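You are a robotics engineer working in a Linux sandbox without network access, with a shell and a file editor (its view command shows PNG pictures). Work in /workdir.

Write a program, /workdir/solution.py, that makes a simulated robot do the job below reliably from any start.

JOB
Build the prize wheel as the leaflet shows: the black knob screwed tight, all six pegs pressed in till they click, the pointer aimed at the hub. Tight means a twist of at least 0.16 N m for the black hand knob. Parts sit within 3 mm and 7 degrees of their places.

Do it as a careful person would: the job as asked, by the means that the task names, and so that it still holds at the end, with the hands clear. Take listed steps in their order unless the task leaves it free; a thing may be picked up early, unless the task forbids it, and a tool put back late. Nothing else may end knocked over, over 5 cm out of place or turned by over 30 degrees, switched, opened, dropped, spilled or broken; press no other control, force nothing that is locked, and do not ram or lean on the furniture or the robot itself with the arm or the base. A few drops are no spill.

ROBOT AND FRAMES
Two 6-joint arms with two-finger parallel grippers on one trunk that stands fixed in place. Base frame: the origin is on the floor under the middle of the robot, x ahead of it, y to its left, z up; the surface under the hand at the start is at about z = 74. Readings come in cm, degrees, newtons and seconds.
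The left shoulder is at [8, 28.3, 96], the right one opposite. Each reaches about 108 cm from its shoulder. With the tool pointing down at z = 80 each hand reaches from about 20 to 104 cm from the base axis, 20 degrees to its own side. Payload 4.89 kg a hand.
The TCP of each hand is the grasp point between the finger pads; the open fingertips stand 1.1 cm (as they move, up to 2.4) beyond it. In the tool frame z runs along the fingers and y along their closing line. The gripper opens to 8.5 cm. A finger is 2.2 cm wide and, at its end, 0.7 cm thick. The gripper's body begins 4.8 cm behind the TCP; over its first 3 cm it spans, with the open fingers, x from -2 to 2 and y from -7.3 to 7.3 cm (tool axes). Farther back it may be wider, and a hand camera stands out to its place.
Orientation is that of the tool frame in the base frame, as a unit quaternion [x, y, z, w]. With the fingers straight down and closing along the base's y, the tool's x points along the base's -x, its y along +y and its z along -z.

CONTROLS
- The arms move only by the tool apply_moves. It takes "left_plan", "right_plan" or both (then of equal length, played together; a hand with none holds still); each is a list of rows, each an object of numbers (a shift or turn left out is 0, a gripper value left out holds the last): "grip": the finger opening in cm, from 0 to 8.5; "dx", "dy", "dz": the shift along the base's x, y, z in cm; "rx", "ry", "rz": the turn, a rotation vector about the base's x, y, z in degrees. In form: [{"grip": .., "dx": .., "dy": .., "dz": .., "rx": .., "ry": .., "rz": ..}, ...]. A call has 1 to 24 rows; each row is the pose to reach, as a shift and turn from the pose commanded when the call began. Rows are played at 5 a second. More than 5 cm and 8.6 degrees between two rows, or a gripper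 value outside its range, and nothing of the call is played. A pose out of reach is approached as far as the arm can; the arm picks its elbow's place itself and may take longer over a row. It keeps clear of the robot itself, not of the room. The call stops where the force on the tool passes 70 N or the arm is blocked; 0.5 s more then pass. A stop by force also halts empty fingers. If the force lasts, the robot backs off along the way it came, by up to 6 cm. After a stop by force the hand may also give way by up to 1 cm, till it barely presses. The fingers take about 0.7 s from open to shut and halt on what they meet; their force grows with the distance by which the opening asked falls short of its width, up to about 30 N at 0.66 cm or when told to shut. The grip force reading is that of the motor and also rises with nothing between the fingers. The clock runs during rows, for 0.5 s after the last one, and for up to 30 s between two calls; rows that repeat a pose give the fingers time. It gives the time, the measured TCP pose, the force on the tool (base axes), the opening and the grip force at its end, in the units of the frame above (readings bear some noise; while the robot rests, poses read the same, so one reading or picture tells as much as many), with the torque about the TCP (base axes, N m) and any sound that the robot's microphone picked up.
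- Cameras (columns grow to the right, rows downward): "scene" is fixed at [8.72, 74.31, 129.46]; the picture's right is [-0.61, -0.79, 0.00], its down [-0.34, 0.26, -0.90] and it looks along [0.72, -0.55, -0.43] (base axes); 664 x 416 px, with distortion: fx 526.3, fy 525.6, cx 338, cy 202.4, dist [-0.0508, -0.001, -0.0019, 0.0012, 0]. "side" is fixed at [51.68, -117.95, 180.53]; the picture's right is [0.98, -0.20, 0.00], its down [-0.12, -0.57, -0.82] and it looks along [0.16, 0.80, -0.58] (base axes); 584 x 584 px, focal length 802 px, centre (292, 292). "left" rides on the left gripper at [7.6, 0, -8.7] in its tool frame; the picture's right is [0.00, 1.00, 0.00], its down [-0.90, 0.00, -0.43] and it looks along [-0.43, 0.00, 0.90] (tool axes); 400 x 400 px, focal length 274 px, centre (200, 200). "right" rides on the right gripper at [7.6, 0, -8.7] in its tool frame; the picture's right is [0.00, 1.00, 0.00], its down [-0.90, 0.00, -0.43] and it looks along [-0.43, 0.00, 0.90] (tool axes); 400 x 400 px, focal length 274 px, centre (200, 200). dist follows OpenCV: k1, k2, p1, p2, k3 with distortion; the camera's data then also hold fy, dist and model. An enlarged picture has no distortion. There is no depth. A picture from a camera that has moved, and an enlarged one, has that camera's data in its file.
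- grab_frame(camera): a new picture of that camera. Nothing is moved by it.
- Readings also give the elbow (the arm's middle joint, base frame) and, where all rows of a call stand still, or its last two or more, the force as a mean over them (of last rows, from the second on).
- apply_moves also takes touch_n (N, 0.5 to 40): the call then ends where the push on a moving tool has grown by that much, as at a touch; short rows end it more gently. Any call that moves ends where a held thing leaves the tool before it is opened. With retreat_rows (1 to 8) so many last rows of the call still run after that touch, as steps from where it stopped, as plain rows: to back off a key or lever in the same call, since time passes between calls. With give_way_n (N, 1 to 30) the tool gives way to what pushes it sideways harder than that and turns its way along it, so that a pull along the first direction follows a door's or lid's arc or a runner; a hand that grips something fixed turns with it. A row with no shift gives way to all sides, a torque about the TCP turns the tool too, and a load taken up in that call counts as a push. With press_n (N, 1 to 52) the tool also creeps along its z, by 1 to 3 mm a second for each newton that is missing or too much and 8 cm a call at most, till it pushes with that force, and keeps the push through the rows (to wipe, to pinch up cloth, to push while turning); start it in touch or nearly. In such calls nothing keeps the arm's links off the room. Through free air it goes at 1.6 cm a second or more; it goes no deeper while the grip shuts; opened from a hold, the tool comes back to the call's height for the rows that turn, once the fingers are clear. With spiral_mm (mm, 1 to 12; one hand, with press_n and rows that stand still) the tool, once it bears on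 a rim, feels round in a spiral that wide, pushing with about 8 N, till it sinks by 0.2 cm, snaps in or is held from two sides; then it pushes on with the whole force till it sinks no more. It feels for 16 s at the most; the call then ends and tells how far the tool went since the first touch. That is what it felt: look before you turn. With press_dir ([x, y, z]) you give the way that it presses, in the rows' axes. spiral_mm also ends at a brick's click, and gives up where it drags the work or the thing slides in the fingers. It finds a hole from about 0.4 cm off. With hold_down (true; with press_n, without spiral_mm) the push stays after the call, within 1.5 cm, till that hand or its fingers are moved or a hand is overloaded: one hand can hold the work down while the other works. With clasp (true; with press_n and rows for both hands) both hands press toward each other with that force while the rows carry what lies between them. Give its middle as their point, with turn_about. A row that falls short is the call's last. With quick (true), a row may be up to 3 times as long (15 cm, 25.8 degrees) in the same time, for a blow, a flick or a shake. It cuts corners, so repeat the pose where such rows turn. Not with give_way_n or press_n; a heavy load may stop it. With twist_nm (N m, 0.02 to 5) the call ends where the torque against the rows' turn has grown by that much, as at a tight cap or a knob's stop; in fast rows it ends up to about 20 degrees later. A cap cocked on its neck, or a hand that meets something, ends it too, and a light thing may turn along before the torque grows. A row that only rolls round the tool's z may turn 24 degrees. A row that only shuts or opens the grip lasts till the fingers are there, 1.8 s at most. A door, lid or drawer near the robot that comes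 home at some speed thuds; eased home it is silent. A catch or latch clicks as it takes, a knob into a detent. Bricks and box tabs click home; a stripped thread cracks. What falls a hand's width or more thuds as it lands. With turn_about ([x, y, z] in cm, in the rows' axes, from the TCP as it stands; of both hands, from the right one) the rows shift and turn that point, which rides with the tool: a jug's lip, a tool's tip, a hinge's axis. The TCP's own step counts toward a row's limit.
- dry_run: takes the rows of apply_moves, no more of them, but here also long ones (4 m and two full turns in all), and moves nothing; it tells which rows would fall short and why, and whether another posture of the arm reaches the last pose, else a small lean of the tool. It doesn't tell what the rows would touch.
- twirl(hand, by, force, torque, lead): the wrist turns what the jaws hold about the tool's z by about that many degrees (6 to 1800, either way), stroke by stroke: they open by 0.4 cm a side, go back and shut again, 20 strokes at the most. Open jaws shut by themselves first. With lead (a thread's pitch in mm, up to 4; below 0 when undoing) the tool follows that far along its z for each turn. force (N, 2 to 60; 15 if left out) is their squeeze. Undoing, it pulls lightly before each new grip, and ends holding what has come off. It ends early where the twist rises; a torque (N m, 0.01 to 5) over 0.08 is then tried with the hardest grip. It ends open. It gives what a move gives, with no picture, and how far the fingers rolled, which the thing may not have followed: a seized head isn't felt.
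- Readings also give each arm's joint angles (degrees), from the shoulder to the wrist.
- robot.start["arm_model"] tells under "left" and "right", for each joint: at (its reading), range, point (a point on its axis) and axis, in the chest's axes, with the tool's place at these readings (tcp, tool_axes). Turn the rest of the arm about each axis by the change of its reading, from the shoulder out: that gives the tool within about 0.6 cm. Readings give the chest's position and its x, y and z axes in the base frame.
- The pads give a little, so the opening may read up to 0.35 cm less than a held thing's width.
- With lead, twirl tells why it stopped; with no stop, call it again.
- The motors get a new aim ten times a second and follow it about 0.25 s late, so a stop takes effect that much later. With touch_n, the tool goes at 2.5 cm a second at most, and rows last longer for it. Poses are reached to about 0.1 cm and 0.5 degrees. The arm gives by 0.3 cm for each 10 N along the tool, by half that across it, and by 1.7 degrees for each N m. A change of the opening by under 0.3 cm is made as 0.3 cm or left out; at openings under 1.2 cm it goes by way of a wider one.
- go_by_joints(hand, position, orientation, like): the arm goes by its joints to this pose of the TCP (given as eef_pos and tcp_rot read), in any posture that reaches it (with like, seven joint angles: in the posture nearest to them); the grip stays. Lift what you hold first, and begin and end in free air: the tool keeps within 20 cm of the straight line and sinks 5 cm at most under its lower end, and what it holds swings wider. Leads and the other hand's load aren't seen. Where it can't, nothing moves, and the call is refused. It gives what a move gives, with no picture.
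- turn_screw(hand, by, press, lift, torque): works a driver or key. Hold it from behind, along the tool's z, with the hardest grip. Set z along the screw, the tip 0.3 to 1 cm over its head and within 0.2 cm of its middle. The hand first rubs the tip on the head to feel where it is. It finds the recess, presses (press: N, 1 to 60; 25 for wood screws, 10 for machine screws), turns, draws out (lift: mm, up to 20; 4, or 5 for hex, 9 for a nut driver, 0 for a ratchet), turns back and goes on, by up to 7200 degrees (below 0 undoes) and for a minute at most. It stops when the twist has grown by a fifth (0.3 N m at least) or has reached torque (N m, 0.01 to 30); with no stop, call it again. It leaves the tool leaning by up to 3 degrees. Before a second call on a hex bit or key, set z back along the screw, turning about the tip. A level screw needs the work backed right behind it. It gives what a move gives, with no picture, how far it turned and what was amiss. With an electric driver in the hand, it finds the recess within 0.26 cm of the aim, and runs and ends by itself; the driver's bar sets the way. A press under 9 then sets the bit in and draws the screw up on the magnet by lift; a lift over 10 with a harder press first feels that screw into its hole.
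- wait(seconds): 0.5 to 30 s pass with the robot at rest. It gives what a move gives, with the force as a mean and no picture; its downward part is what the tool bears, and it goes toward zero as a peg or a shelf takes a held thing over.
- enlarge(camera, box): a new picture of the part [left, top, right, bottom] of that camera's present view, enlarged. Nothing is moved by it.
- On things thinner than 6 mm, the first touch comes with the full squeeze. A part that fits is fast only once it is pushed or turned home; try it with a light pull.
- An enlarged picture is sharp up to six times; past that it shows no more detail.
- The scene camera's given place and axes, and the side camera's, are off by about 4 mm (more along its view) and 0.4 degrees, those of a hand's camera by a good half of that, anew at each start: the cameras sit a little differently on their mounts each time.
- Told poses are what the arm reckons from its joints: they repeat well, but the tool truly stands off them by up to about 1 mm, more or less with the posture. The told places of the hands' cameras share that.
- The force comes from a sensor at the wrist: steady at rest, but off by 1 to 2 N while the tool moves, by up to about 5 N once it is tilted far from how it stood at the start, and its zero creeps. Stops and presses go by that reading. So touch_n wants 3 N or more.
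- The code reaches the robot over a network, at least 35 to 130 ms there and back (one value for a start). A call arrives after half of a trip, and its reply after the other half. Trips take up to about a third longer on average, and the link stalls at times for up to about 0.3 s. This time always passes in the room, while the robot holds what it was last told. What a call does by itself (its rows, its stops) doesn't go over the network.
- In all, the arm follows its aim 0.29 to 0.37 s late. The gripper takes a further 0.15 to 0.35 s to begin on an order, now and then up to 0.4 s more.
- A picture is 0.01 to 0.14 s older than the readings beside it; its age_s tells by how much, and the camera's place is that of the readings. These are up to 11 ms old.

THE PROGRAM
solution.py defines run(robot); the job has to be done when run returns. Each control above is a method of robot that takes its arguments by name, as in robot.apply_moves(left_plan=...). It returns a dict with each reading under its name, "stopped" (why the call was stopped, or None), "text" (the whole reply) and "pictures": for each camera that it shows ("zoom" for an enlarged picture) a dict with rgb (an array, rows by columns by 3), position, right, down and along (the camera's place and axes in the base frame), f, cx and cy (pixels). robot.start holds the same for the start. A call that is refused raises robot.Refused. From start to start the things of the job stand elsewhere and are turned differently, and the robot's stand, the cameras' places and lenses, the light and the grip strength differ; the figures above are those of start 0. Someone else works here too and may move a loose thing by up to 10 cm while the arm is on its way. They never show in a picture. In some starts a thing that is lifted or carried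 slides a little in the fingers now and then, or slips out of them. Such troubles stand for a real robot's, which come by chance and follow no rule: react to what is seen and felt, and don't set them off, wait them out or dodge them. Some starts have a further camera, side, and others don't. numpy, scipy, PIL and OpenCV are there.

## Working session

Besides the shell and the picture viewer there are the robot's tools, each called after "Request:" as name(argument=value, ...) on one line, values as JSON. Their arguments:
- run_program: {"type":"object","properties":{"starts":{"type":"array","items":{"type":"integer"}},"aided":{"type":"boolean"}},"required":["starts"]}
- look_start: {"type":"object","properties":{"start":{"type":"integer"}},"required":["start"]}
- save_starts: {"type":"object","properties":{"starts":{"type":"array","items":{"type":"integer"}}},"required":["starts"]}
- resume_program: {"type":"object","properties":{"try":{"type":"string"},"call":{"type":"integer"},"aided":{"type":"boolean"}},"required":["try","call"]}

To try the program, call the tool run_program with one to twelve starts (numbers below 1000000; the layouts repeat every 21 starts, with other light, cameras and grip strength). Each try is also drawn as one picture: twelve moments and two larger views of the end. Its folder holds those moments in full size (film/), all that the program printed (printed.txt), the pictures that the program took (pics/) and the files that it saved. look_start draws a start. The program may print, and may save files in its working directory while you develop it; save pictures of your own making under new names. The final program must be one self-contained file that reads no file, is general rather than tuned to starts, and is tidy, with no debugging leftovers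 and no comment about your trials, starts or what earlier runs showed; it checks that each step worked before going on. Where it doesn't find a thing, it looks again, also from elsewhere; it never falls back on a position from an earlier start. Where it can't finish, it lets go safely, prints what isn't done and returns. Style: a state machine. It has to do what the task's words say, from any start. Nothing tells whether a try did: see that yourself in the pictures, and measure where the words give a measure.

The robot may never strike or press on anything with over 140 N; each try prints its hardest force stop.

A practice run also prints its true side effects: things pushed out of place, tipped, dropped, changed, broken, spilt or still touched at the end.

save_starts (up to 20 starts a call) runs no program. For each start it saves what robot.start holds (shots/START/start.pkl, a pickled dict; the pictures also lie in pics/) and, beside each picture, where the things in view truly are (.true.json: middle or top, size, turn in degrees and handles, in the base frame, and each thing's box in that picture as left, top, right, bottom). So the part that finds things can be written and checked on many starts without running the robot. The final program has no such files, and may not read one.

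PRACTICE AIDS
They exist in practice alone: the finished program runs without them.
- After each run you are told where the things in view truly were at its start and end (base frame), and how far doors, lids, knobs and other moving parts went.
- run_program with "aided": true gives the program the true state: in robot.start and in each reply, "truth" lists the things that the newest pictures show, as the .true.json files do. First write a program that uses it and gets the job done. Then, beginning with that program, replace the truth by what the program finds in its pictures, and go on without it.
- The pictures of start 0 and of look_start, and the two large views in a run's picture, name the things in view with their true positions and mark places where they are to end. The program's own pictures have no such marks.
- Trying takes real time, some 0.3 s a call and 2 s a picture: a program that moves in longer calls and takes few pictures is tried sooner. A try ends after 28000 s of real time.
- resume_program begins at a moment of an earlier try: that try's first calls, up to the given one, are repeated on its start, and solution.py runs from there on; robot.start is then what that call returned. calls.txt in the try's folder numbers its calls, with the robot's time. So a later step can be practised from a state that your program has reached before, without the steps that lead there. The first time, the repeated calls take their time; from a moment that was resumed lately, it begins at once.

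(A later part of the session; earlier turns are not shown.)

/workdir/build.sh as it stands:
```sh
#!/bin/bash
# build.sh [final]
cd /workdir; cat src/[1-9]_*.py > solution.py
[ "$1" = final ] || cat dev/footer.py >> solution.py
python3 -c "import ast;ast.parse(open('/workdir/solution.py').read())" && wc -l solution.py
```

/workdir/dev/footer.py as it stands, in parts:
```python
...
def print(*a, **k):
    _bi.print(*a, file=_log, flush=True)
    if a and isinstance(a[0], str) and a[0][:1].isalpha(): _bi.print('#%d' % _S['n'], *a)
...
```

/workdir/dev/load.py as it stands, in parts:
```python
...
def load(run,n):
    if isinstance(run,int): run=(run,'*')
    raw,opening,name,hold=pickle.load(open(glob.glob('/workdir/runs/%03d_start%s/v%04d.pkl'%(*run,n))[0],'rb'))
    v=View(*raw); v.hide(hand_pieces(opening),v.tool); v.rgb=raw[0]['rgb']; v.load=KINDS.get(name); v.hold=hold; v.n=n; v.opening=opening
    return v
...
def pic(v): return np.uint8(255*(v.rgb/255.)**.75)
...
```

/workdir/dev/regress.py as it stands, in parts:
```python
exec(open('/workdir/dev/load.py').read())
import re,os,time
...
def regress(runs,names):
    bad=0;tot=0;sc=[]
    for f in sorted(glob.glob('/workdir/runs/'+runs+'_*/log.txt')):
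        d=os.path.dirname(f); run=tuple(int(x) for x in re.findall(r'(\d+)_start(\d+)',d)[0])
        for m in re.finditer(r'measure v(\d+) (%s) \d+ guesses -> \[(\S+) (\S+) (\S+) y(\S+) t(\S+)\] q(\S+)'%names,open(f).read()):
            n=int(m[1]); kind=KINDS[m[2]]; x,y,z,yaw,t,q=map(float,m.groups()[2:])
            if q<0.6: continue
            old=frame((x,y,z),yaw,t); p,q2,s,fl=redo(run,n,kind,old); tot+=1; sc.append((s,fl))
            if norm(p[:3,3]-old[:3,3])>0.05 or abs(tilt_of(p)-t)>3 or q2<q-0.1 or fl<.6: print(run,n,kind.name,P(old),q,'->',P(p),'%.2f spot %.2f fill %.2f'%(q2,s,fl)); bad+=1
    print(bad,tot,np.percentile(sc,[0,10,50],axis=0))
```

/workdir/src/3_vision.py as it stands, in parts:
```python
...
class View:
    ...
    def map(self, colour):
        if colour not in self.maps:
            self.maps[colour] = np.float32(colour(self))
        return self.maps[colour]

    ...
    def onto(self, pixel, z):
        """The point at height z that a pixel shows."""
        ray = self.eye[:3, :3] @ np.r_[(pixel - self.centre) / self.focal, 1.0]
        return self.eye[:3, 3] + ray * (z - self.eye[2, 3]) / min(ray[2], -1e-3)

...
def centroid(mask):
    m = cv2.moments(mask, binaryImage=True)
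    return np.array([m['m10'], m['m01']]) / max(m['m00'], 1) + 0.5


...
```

View /workdir/dev/a.png

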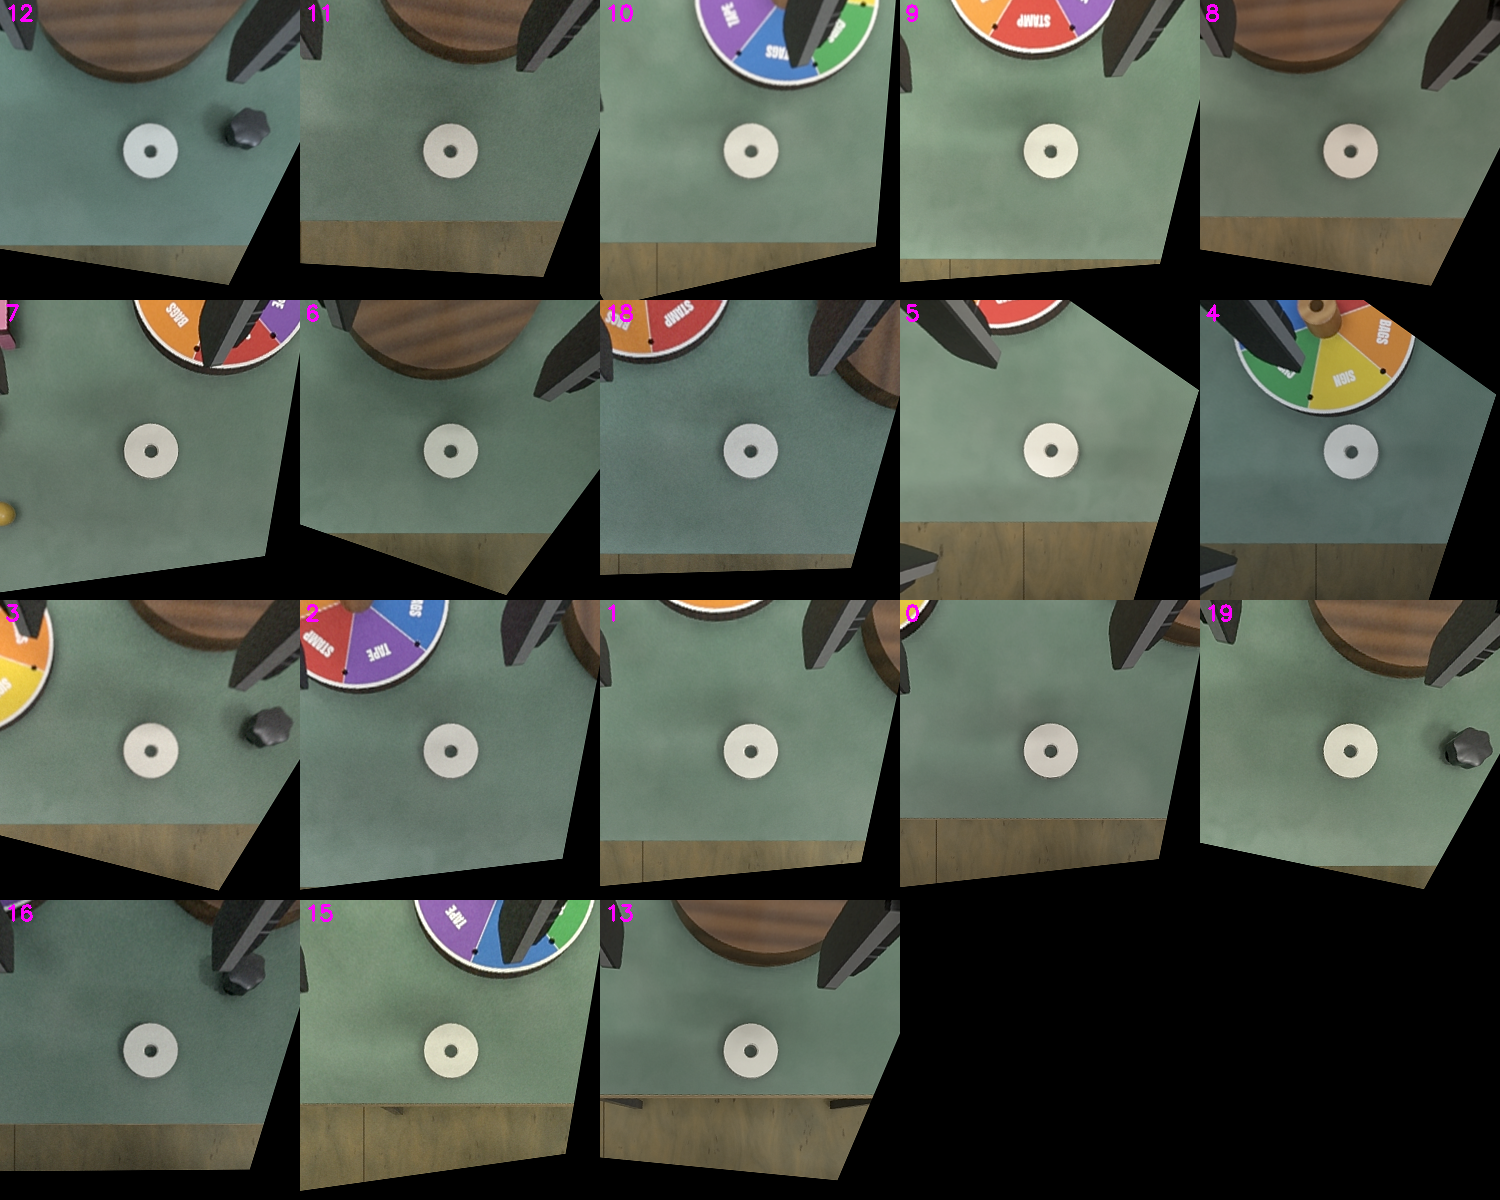

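```bash
cd /workdir; cat > /tmp/t.py <<'E'
exec(open('/workdir/dev/load.py').read())
import os,re
tiles=[];seen=set()
for d in sorted(glob.glob('/workdir/runs/03[2-7]_*'),reverse=True):
    run=tuple(int(x) for x in re.findall(r'(\d+)_start(\d+)',d)[0])
    if run[1]%21 in seen: continue
    best=(0,None,None)
    for f in sorted(glob.glob(d+'/v*.pkl'))[:90]:
        v=load(run,int(f[-8:-4]))
        if v.focal>300: continue
        m=(v.map(white)>0.5)&(v.hidden==0)
        m=ndimage.binary_opening(m,iterations=3); l,n=ndimage.label(ndimage.binary_dilation(m,iterations=6))
        if n:
            s=np.bincount(l.ravel(),m.ravel())[1:]; k=s.argmax()+1; c=v.onto(centroid(np.uint8(l==k)),0)
            if s.max()>best[0] and c[0]>98: best=(s.max(),v,c)
    if best[1] is None: continue
    seen.add(run[1]%21); v,c=best[1:]
    im=np.ascontiguousarray(pic(v)[::-1,::-1]); cv2.putText(im,str(run[1]%21),(5,390),0,.9,(255,0,255),2); tiles.append(im[:260])
out=tiles+[0*tiles[0]]*(-len(tiles)%4)
cv2.imwrite('/workdir/dev/a.png',np.vstack([np.hstack(out[i:i+4]) for i in range(0,len(out),4)])[...,::-1]); print(len(tiles))
E
python3 /tmp/t.py
```

```text
20
```

View /workdir/dev/a.png

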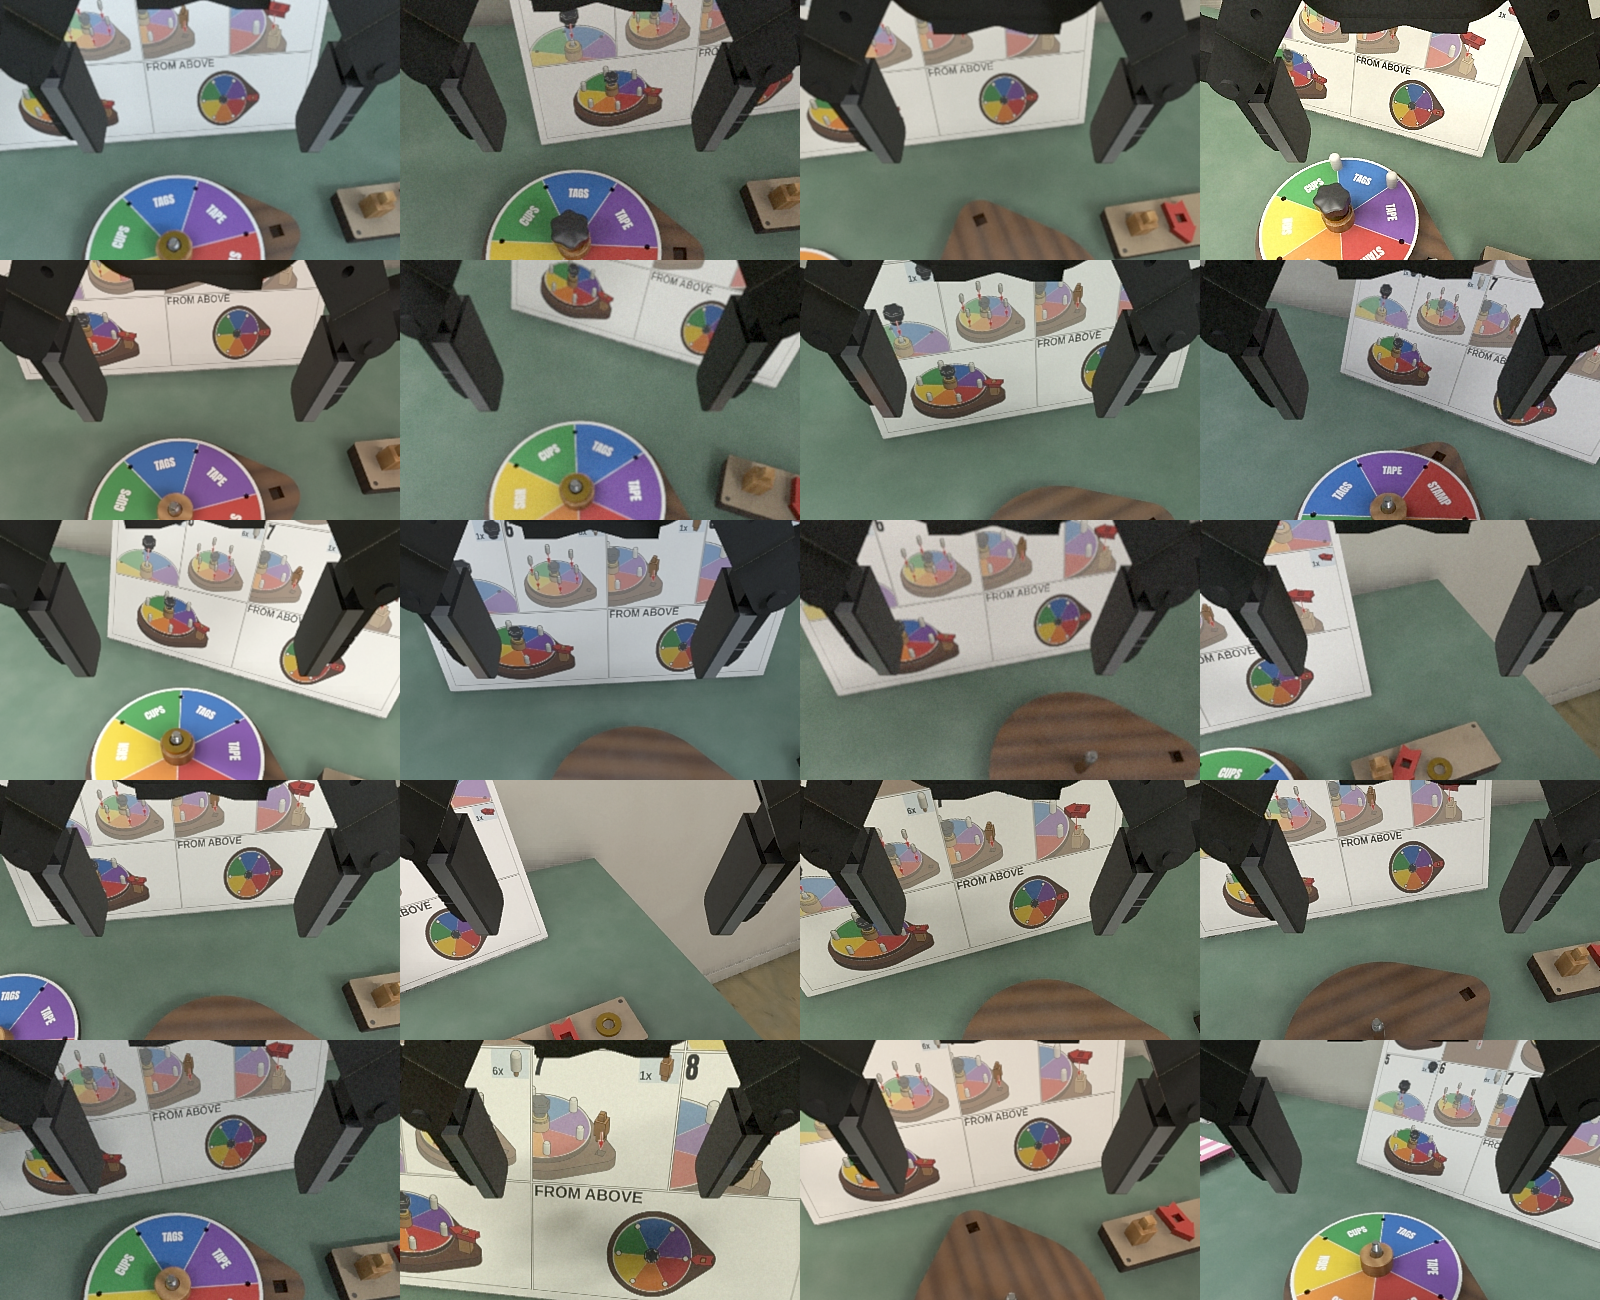

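```bash
cd /workdir; python3 dev/brief.py '03[3-7]_*' | awk '/^##/{printf "\n%s ",$2} {for(i=1;i<=NF;i++) if($i ~ /^w[+-]/) printf "%s ",$i}'; echo; cat dev/exp_wheel.py; ls runs/034_start42 | grep -v "pkl\|jpg"
```

```text
033_start36 w+0 w-0 w-0 w+0 w+0 w-0 w+2 w+1 w+1 w-0 w-0 
033_start39 w+0 w+0 w+2 w+0 w+0 w+1 w+0 w+2 w+1 w+1 w+1 
033_start40 w+0 w-0 w+0 w+0 w+0 w-0 w+1 w-0 w-1 w-1 w-0 
034_start42 w+0 w-0 w+0 w-0 w-1 w+0 w-0 w+0 w+2 w+3 w+3 
034_start43 w-0 w+0 w+0 w-0 w+0 w-0 w-0 w-1 w-1 w-1 w-1 
034_start44 w+0 w+0 w+2 w-1 w-1 w-1 w-2 w-1 w-2 w-0 w+0 
034_start45 w-0 w-0 w+1 w-0 w-0 w-1 w+1 w-1 w-1 w-2 w-2 
034_start46 w+0 w-0 w+4 w+0 w+1 w+0 w+1 w+1 w+1 w+0 w+0 
034_start47 w+0 w-0 w+0 w+0 w+0 w+0 w+0 w+0 w-1 w-1 w-1 
034_start48 w-0 w-0 w-1 w-0 w-0 w+1 w+1 w+1 w-1 w-2 w-2 
034_start49 w-0 w+0 w+2 w-0 w+0 w+0 w+1 w+0 w+0 w-1 w-1 
034_start50 w-0 w-0 w+2 w+0 w+0 w+0 w+0 w-0 w+1 w+0 w+0 
034_start51 w-0 w-0 w+2 w+0 w+0 w-0 w+0 w-0 w-2 w-2 w-2 
034_start52 w-0 w+0 w+2 w+0 w+0 w+0 w+1 w+1 w+0 w-0 w-0 
034_start53 w-0 w-0 w+1 w-0 w-0 w-0 w+0 w-0 w+0 w-1 w-1 
035_start54 w-0 w+0 w+6 w+0 w-0 w-0 w-0 w-0 w+1 w+2 w+2 
035_start55 w-0 w-1 w+2 w-1 w-1 w+3 w+4 w+4 w+5 w+4 w+3 
035_start56 w+0 w-0 
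035_start57 w-0 
035_start58 w-0 
035_start59 w+0 w+0 w+6 w+0 w+1 w+0 w+0 w-0 w-1 w-1 w-1 
036_start60 w-0 w-0 w+1 w-0 w+0 w+0 w-0 w+0 w+3 
036_start61 w-0 w-0 w+1 w-0 w+0 w-0 w+0 w-1 w-4 w-3 w-3 
036_start63 w-0 w+0 w+1 w-0 w-0 w-0 w-1 w+0 w+0 w+0 w+0 
036_start64 w-0 w-0 
036_start65 w+0 w-0 w+1 w-0 w+0 w+0 w-0 w+1 w+2 w+3 w+2 
036_start66 w+0 w-0 w+4 w-0 w-2 w-3 w-2 w-2 
036_start67 w-0 w-1 w+3 w+0 w+0 w+0 w+1 w-1 w-1 w-2 w-2 
036_start68 w+0 w-0 w-0 w-0 w+1 w-2 w-1 w-2 w-3 w-3 w-3 
037_start60 w-0 w-0 w+2 w-0 w-1 w-0 w-1 w-0 w-1 w-0 w-0 
037_start69 w+0 w+0 w+0 w-0 w+0 w+1 w+1 w+1 w-0 w+1 w+1 
037_start70 w-0 w+0 w+1 w+0 w+0 w+0 w+0 w+0 w+1 w+4 w+5 
037_start71 w-0 w-0 w+1 w-0 w-0 w+0 w+1 w-0 w+1 w+1 w+1 
037_start72 w+0 w+0 w+0 w+0 w+1 w+4 w+4 w+3 w+3 w+2 w+2 
037_start73 w+0 
037_start74 w+0 w+0 w+3 w-0 w+0 w-1 w-1 w+0 w+1 w+1 w+0 
037_start75 w+0 w-0 w+4 w+0 w+0 w-0 w-0 w-1 w-0 w-1 w-0 

def run(robot):
    robot.start['pictures'] = {n: robot.grab_frame(camera=n)['pictures'][n] for n in ('left', 'right')}
    job = Job(robot); arm = job.use(job.arms[0]); arm.colour = None
    arm.travel(arm.vantage(np.array([82, 8, 0.]), 22), grip=WIDE)
    v = arm.look(); wheel = spot_wheel(v, WHEEL_SEAT)[0][0]; wheel = refine(WHEEL.marks[:1], [v], wheel, 0.8, turn=0)[0]; wheel = turn_to_sectors(v, wheel)
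    _pk.dump(wheel, open('wheel.pkl', 'wb'))
    for turn in VIEW_TURNS:
        arm.travel(arm.vantage(wheel[:3, 3], 16, turn), grip=WIDE)
        arm.look()
        for a in range(0, 360, 90): arm.look(wheel[:3, 3] + 4.5 * direction(yaw_of(arm.pose) + 45 + a) + (0, 0, 1), 12)
calls.txt
film
film.png
log.txt
pics
printed.txt
solution.py
```

```bash
cd /workdir; cat > /tmp/t.py <<'E'
import glob,re,collections
import numpy as np
g=collections.defaultdict(list)
for f in sorted(glob.glob('/workdir/runs/03[1-7]_*/log.txt')):
    s=open(f).read()
    for m in re.finditer(r'== insert (\w+) .*?\n(.*?)\n== (\w+)',s,re.S):
        gaps=[float(x) for x in re.findall(r'gap (\S+)',m[2])]
        if gaps and m[3]=='check': g[m[1]].append((gaps[-1],f.split('/')[-2],gaps))
for k,v in g.items():
    v.sort(); print(k,len(v),np.percentile([x[0] for x in v],[0,50,90,100]),v[-3:],v[:1])
E
python3 /tmp/t.py; python3 -m pyflakes --version; python3 -m pycodestyle --version; awk '{ if (length($0)>132) print FILENAME": "FNR": "length($0)}' src/*.py
```

```text
disc 40 [-0.04   0.005  0.03   0.28 ] [(0.04, '035_start56', [0.04]), (0.05, '036_start68', [0.05]), (0.28, '034_start49', [0.29, 0.28, 0.28, 0.28, 0.28, 0.28])] [(-0.04, '034_start47', [-0.04])]
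wheel 40 [-0.03   0.005  0.03   0.15 ] [(0.04, '035_start57', [0.04]), (0.04, '037_start73', [0.04]), (0.15, '037_start69', [0.62, 0.62, 0.62, 0.62, 0.58, 0.58, 0.5, 0.5, 0.28, 0.15])] [(-0.03, '034_start47', [-0.03])]
washer 37 [-0.07  -0.03   0.048  0.12 ] [(0.06, '036_start67', [0.06]), (0.1, '034_start46', [0.19, 0.12, 0.11, 0.11, 0.1, 0.1]), (0.12, '036_start66', [0.12, 0.12, 0.12, 0.12, 0.12, 0.12])] [(-0.07, '034_start52', [-0.07])]
post 32 [-0.08  -0.03   0.056  0.35 ] [(0.16, '033_start39', [0.17, 0.17, 0.16, 0.16, 0.16, 0.16]), (0.23, '037_start69', [0.24, 0.24, 0.23, 0.23, 0.23, 0.23]), (0.35, '036_start65', [1.51, 0.34, 0.34, 0.34, 0.34, 0.35, 0.36, 0.36, 0.36, 0.35, 0.35])] [(-0.08, '034_start50', [1.32, 1.31, 1.32, -0.08])]
pointer 32 [-0.08 -0.04  0.06  0.17] [(0.1, '036_start65', [0.13, 0.13, 0.11, 0.11, 0.1, 0.1]), (0.11, '037_start75', [0.22, 0.2, 0.19, 0.19, 0.12, 0.11]), (0.17, '034_start45', [0.27, 0.25, 0.22, 0.22, 0.18, 0.17])] [(-0.08, '034_start49', [-0.08])]
src/2_kit.py: 156: 136
src/2_kit.py: 177: 139
src/3_vision.py: 221: 138
src/6_bench.py: 45: 134
src/6_bench.py: 149: 137
src/7_job.py: 178: 135
src/7_job.py: 209: 137
src/7_job.py: 221: 137
src/7_job.py: 312: 139
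python3.13: No module named pyflakes
python3.13: No module named pycodestyle
```

```bash
cd /workdir; ./build.sh final; cat > /tmp/u.py <<'E'
import ast,collections,re
s=open('/workdir/solution.py').read(); t=ast.parse(s)
used=collections.Counter()
for n in ast.walk(t):
    if isinstance(n,ast.Name) and isinstance(n.ctx,ast.Load): used[n.id]+=1
    if isinstance(n,ast.Attribute) and isinstance(n.ctx,ast.Load): used[n.attr]+=1
for n in ast.walk(t):
    if isinstance(n,(ast.FunctionDef,ast.ClassDef)) and not used[n.name]: print('def',n.name)
    if isinstance(n,ast.Name) and isinstance(n.ctx,ast.Store) and not used[n.id] and n.id!='_': print('name',n.id,n.lineno)
    if isinstance(n,ast.Attribute) and isinstance(n.ctx,ast.Store) and not used[n.attr]: print('attr',n.attr)
    if isinstance(n,ast.alias) and not used[n.asname or n.name]: print('import',n.name)
    if isinstance(n,ast.FunctionDef):
        loads={m.id for m in ast.walk(n) if isinstance(m,ast.Name) and isinstance(m.ctx,ast.Load)}
        for a in n.args.args:
            if a.arg not in loads and a.arg!='self': print('arg',n.name,a.arg)
        for m in ast.walk(n):
            if isinstance(m,ast.Name) and isinstance(m.ctx,ast.Store) and m.id not in loads and m.id!='_': print('local',n.name,m.id)
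for i,l in enumerate(s.split('\n'),1):
    if len(l)>125: print(i,len(l),l.strip())
E
python3 /tmp/u.py
```

```text
1776 solution.py
def __init__
def __init__
def __init__
def __init__
def survey
def calibrate
def choose
def pull
def find
def plan
def drag
def pick
def set_down
def thread
def tighten
def click
def check
def recover
def leave
160 131 return ramp(view.red + view.blue, 0.1, 0.3) * ramp(-np.abs(view.red - view.blue), -0.3, -0.15) * ramp(-view.light, -0.45, -0.1)
281 136 return Kind('disc', body, [(body, white)], white, width=5.2, waist=(0, 0, 0.5), tips=0.12, easy_lean=10, stroke=AXLE_TOP - BASE_TOP)
288 131 return Kind('wheel', [lathe((8.8, 0), (8.8, 1.0), sides=96)] + hub, marks, width=3.31, waist=(0, 0, 2.0), tips=1.2, period=360,
294 127 return Kind('washer', body, [(body, brass)], brass, width=2.8, waist=(0, 0, 0.35), tips=0.03, easy_lean=6, tray=PARTS_TRAY,
302 139 return Kind('knob', body + [lathe((1.2, 2.38), (0.8, 2.6))], [(star(2.38), black)], glossy_black, fallen, fallen_fit=0.47, stands=True,
303 128 width=3.42, waist=(0, 0, 1.8), tips=1.0, grips=tuple(range(0, 360, 60)), period=60, stroke=AXLE_TOP - KNOB_SEAT)
326 132 return Kind('pointer', body, [(body, scarlet)], scarlet, width=2.2, waist=(0.45, 0, 0.55), tips=0.1, grips=(0, 180), period=360,
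464 130 fall = 1.5 * norm([falls(c, px, normals, reach) for c in view.channels], axis=0) / np.exp(sample(view.light, px))[:, None]
556 138 values = least_squares(lambda v: np.concatenate([(view.pixels(place(v, view)[:3, 3]) - px) / 4 for view, px in pairs] + [v / spread]),
602 127 pose, score = max((overlay(view, mask, pieces, frame(yaw=a) @ pose) for a in range(0, period, 10)), key=lambda o: o[1])
651 126 nose = np.array([(x, y, BASE_TOP) for x in np.arange(10.3, 13.4, 0.3) for y in np.linspace(-1, 1, 9) * (14.2 - x) * 0.85])
866 130 self.follow([turned(self.aim, angle * math.sin(i * math.pi / 6), axis) for i in range(13)], press_n=force, press_dir=DOWN)
921 126 PAD = np.array([(x, 0, -z) for x in np.linspace(-1.1, 1.1, 45) for z in np.arange(0, 3.8, 0.05) if abs(x) < 0.86 + 0.625 * z])
962 127 headings = [a for a in (uphill, uphill + 180) if not kind.grips or min(abs(wrap(a - grip)) for grip in kind.grips) < 8]
990 132 near = obstacles[(obstacles[:, 3] > points[:, 2].min()) & (norm(obstacles[:, :2] - tool[:2, 3], axis=1) < obstacles[:, 2] + 17)]
996 127 return abs(lean_of(tool)) / 10 + (roll / 70) ** 2 + 3 * max(1 - gap, 0) + 0.4 * max(3 - spare, 0) + 3 * max(1.6 - spare, 0)
1012 132 return max((3 * direction(a) for a in range(0, 360, 15)), key=lambda shift: room(shift / 3) + room(shift * 2 / 3) + room(shift))
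1125 134 *(Step(PEG, frame(HOLE_RING * direction(a) + (0, 0, WHEEL_FACE - WHEEL_SEAT)), 4.0, PEG_HOLE) for a in range(0, 360, 60)),
1174 127 return next((shift for shift in shifts if all(self.workable(arms, shift * k) for k in (1, 1 - 2 / norm(shift)))), None)
1219 128 if part.kind in (PEG, POST) and from_hub < 2.5 or part.kind is PEG and from_hub < 7 and view.scale(part.middle) < SHARP:
1229 137 found = [match_patch(kind, view, mask, pose) for mask in blobs(view, kind.blob) for pose in self.attitudes(kind, view, mask)]
1230 129 parts = [Sighting(kind, pose, score - 0.08 * kind.lying(pose)) for pose, score in found if kind is WHEEL or score > 0.55]
1267 126 base, quality = max((refine(BASE.marks, views, guess, 0.8, turn=30 * whole) for guess in guesses), key=lambda o: o[1])
1278 127 (-30, -15, (5, 4, 12)), (-65, 0, (3, -4, 9)), (0, 0, (0, 0, 6)))     # turn, lean, where in the tool frame
1425 128 """Measures the base from above, and seeks it if it has moved. Returns the view. A held wheel blocks its hand's view."""
1450 135 seen = sorted((new for new in bench.spot(kind, views[0]) if new.near(part, 3)), key=lambda new: norm(new.middle - part.middle))
1481 137 self.search(lambda: bench.base is not None and all(any(part.sure for part in bench.sightings(step.kind)) for step in bench.todo))
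1493 137 part = min(bench.rounds(), key=lambda p: (not p.sure, max(norm(p.middle - arm.shoulder), 78) - 20 * p.score - p.kind.radius))
1519 132 return State.FIND if placeable(self.arms, self.step.kind, self.bench.seat(self.step), self.bench.fixtures()) else State.PULL
1526 130 grasps = handle and find_grasps(self.arms, handle.kind, bench.seat(handle), clear_of(bench.base[:, 3], bench.obstacles()))
1549 129 dropped = self.lost_at is not None and apart(part.pose, self.lost_at) < 20 and abs(part.pose[2, 3] - kind.tray) > 0.1
1584 139 cost, arm, tool = min(((strain(arm, tool, 0, 3, obstacles), arm, tool) for arm in self.arms for tool in tools), key=lambda o: o[0])
1625 130 """Carries the part near its seat, backed off along the fingers so that the camera sees past it, and measures the seat."""
```

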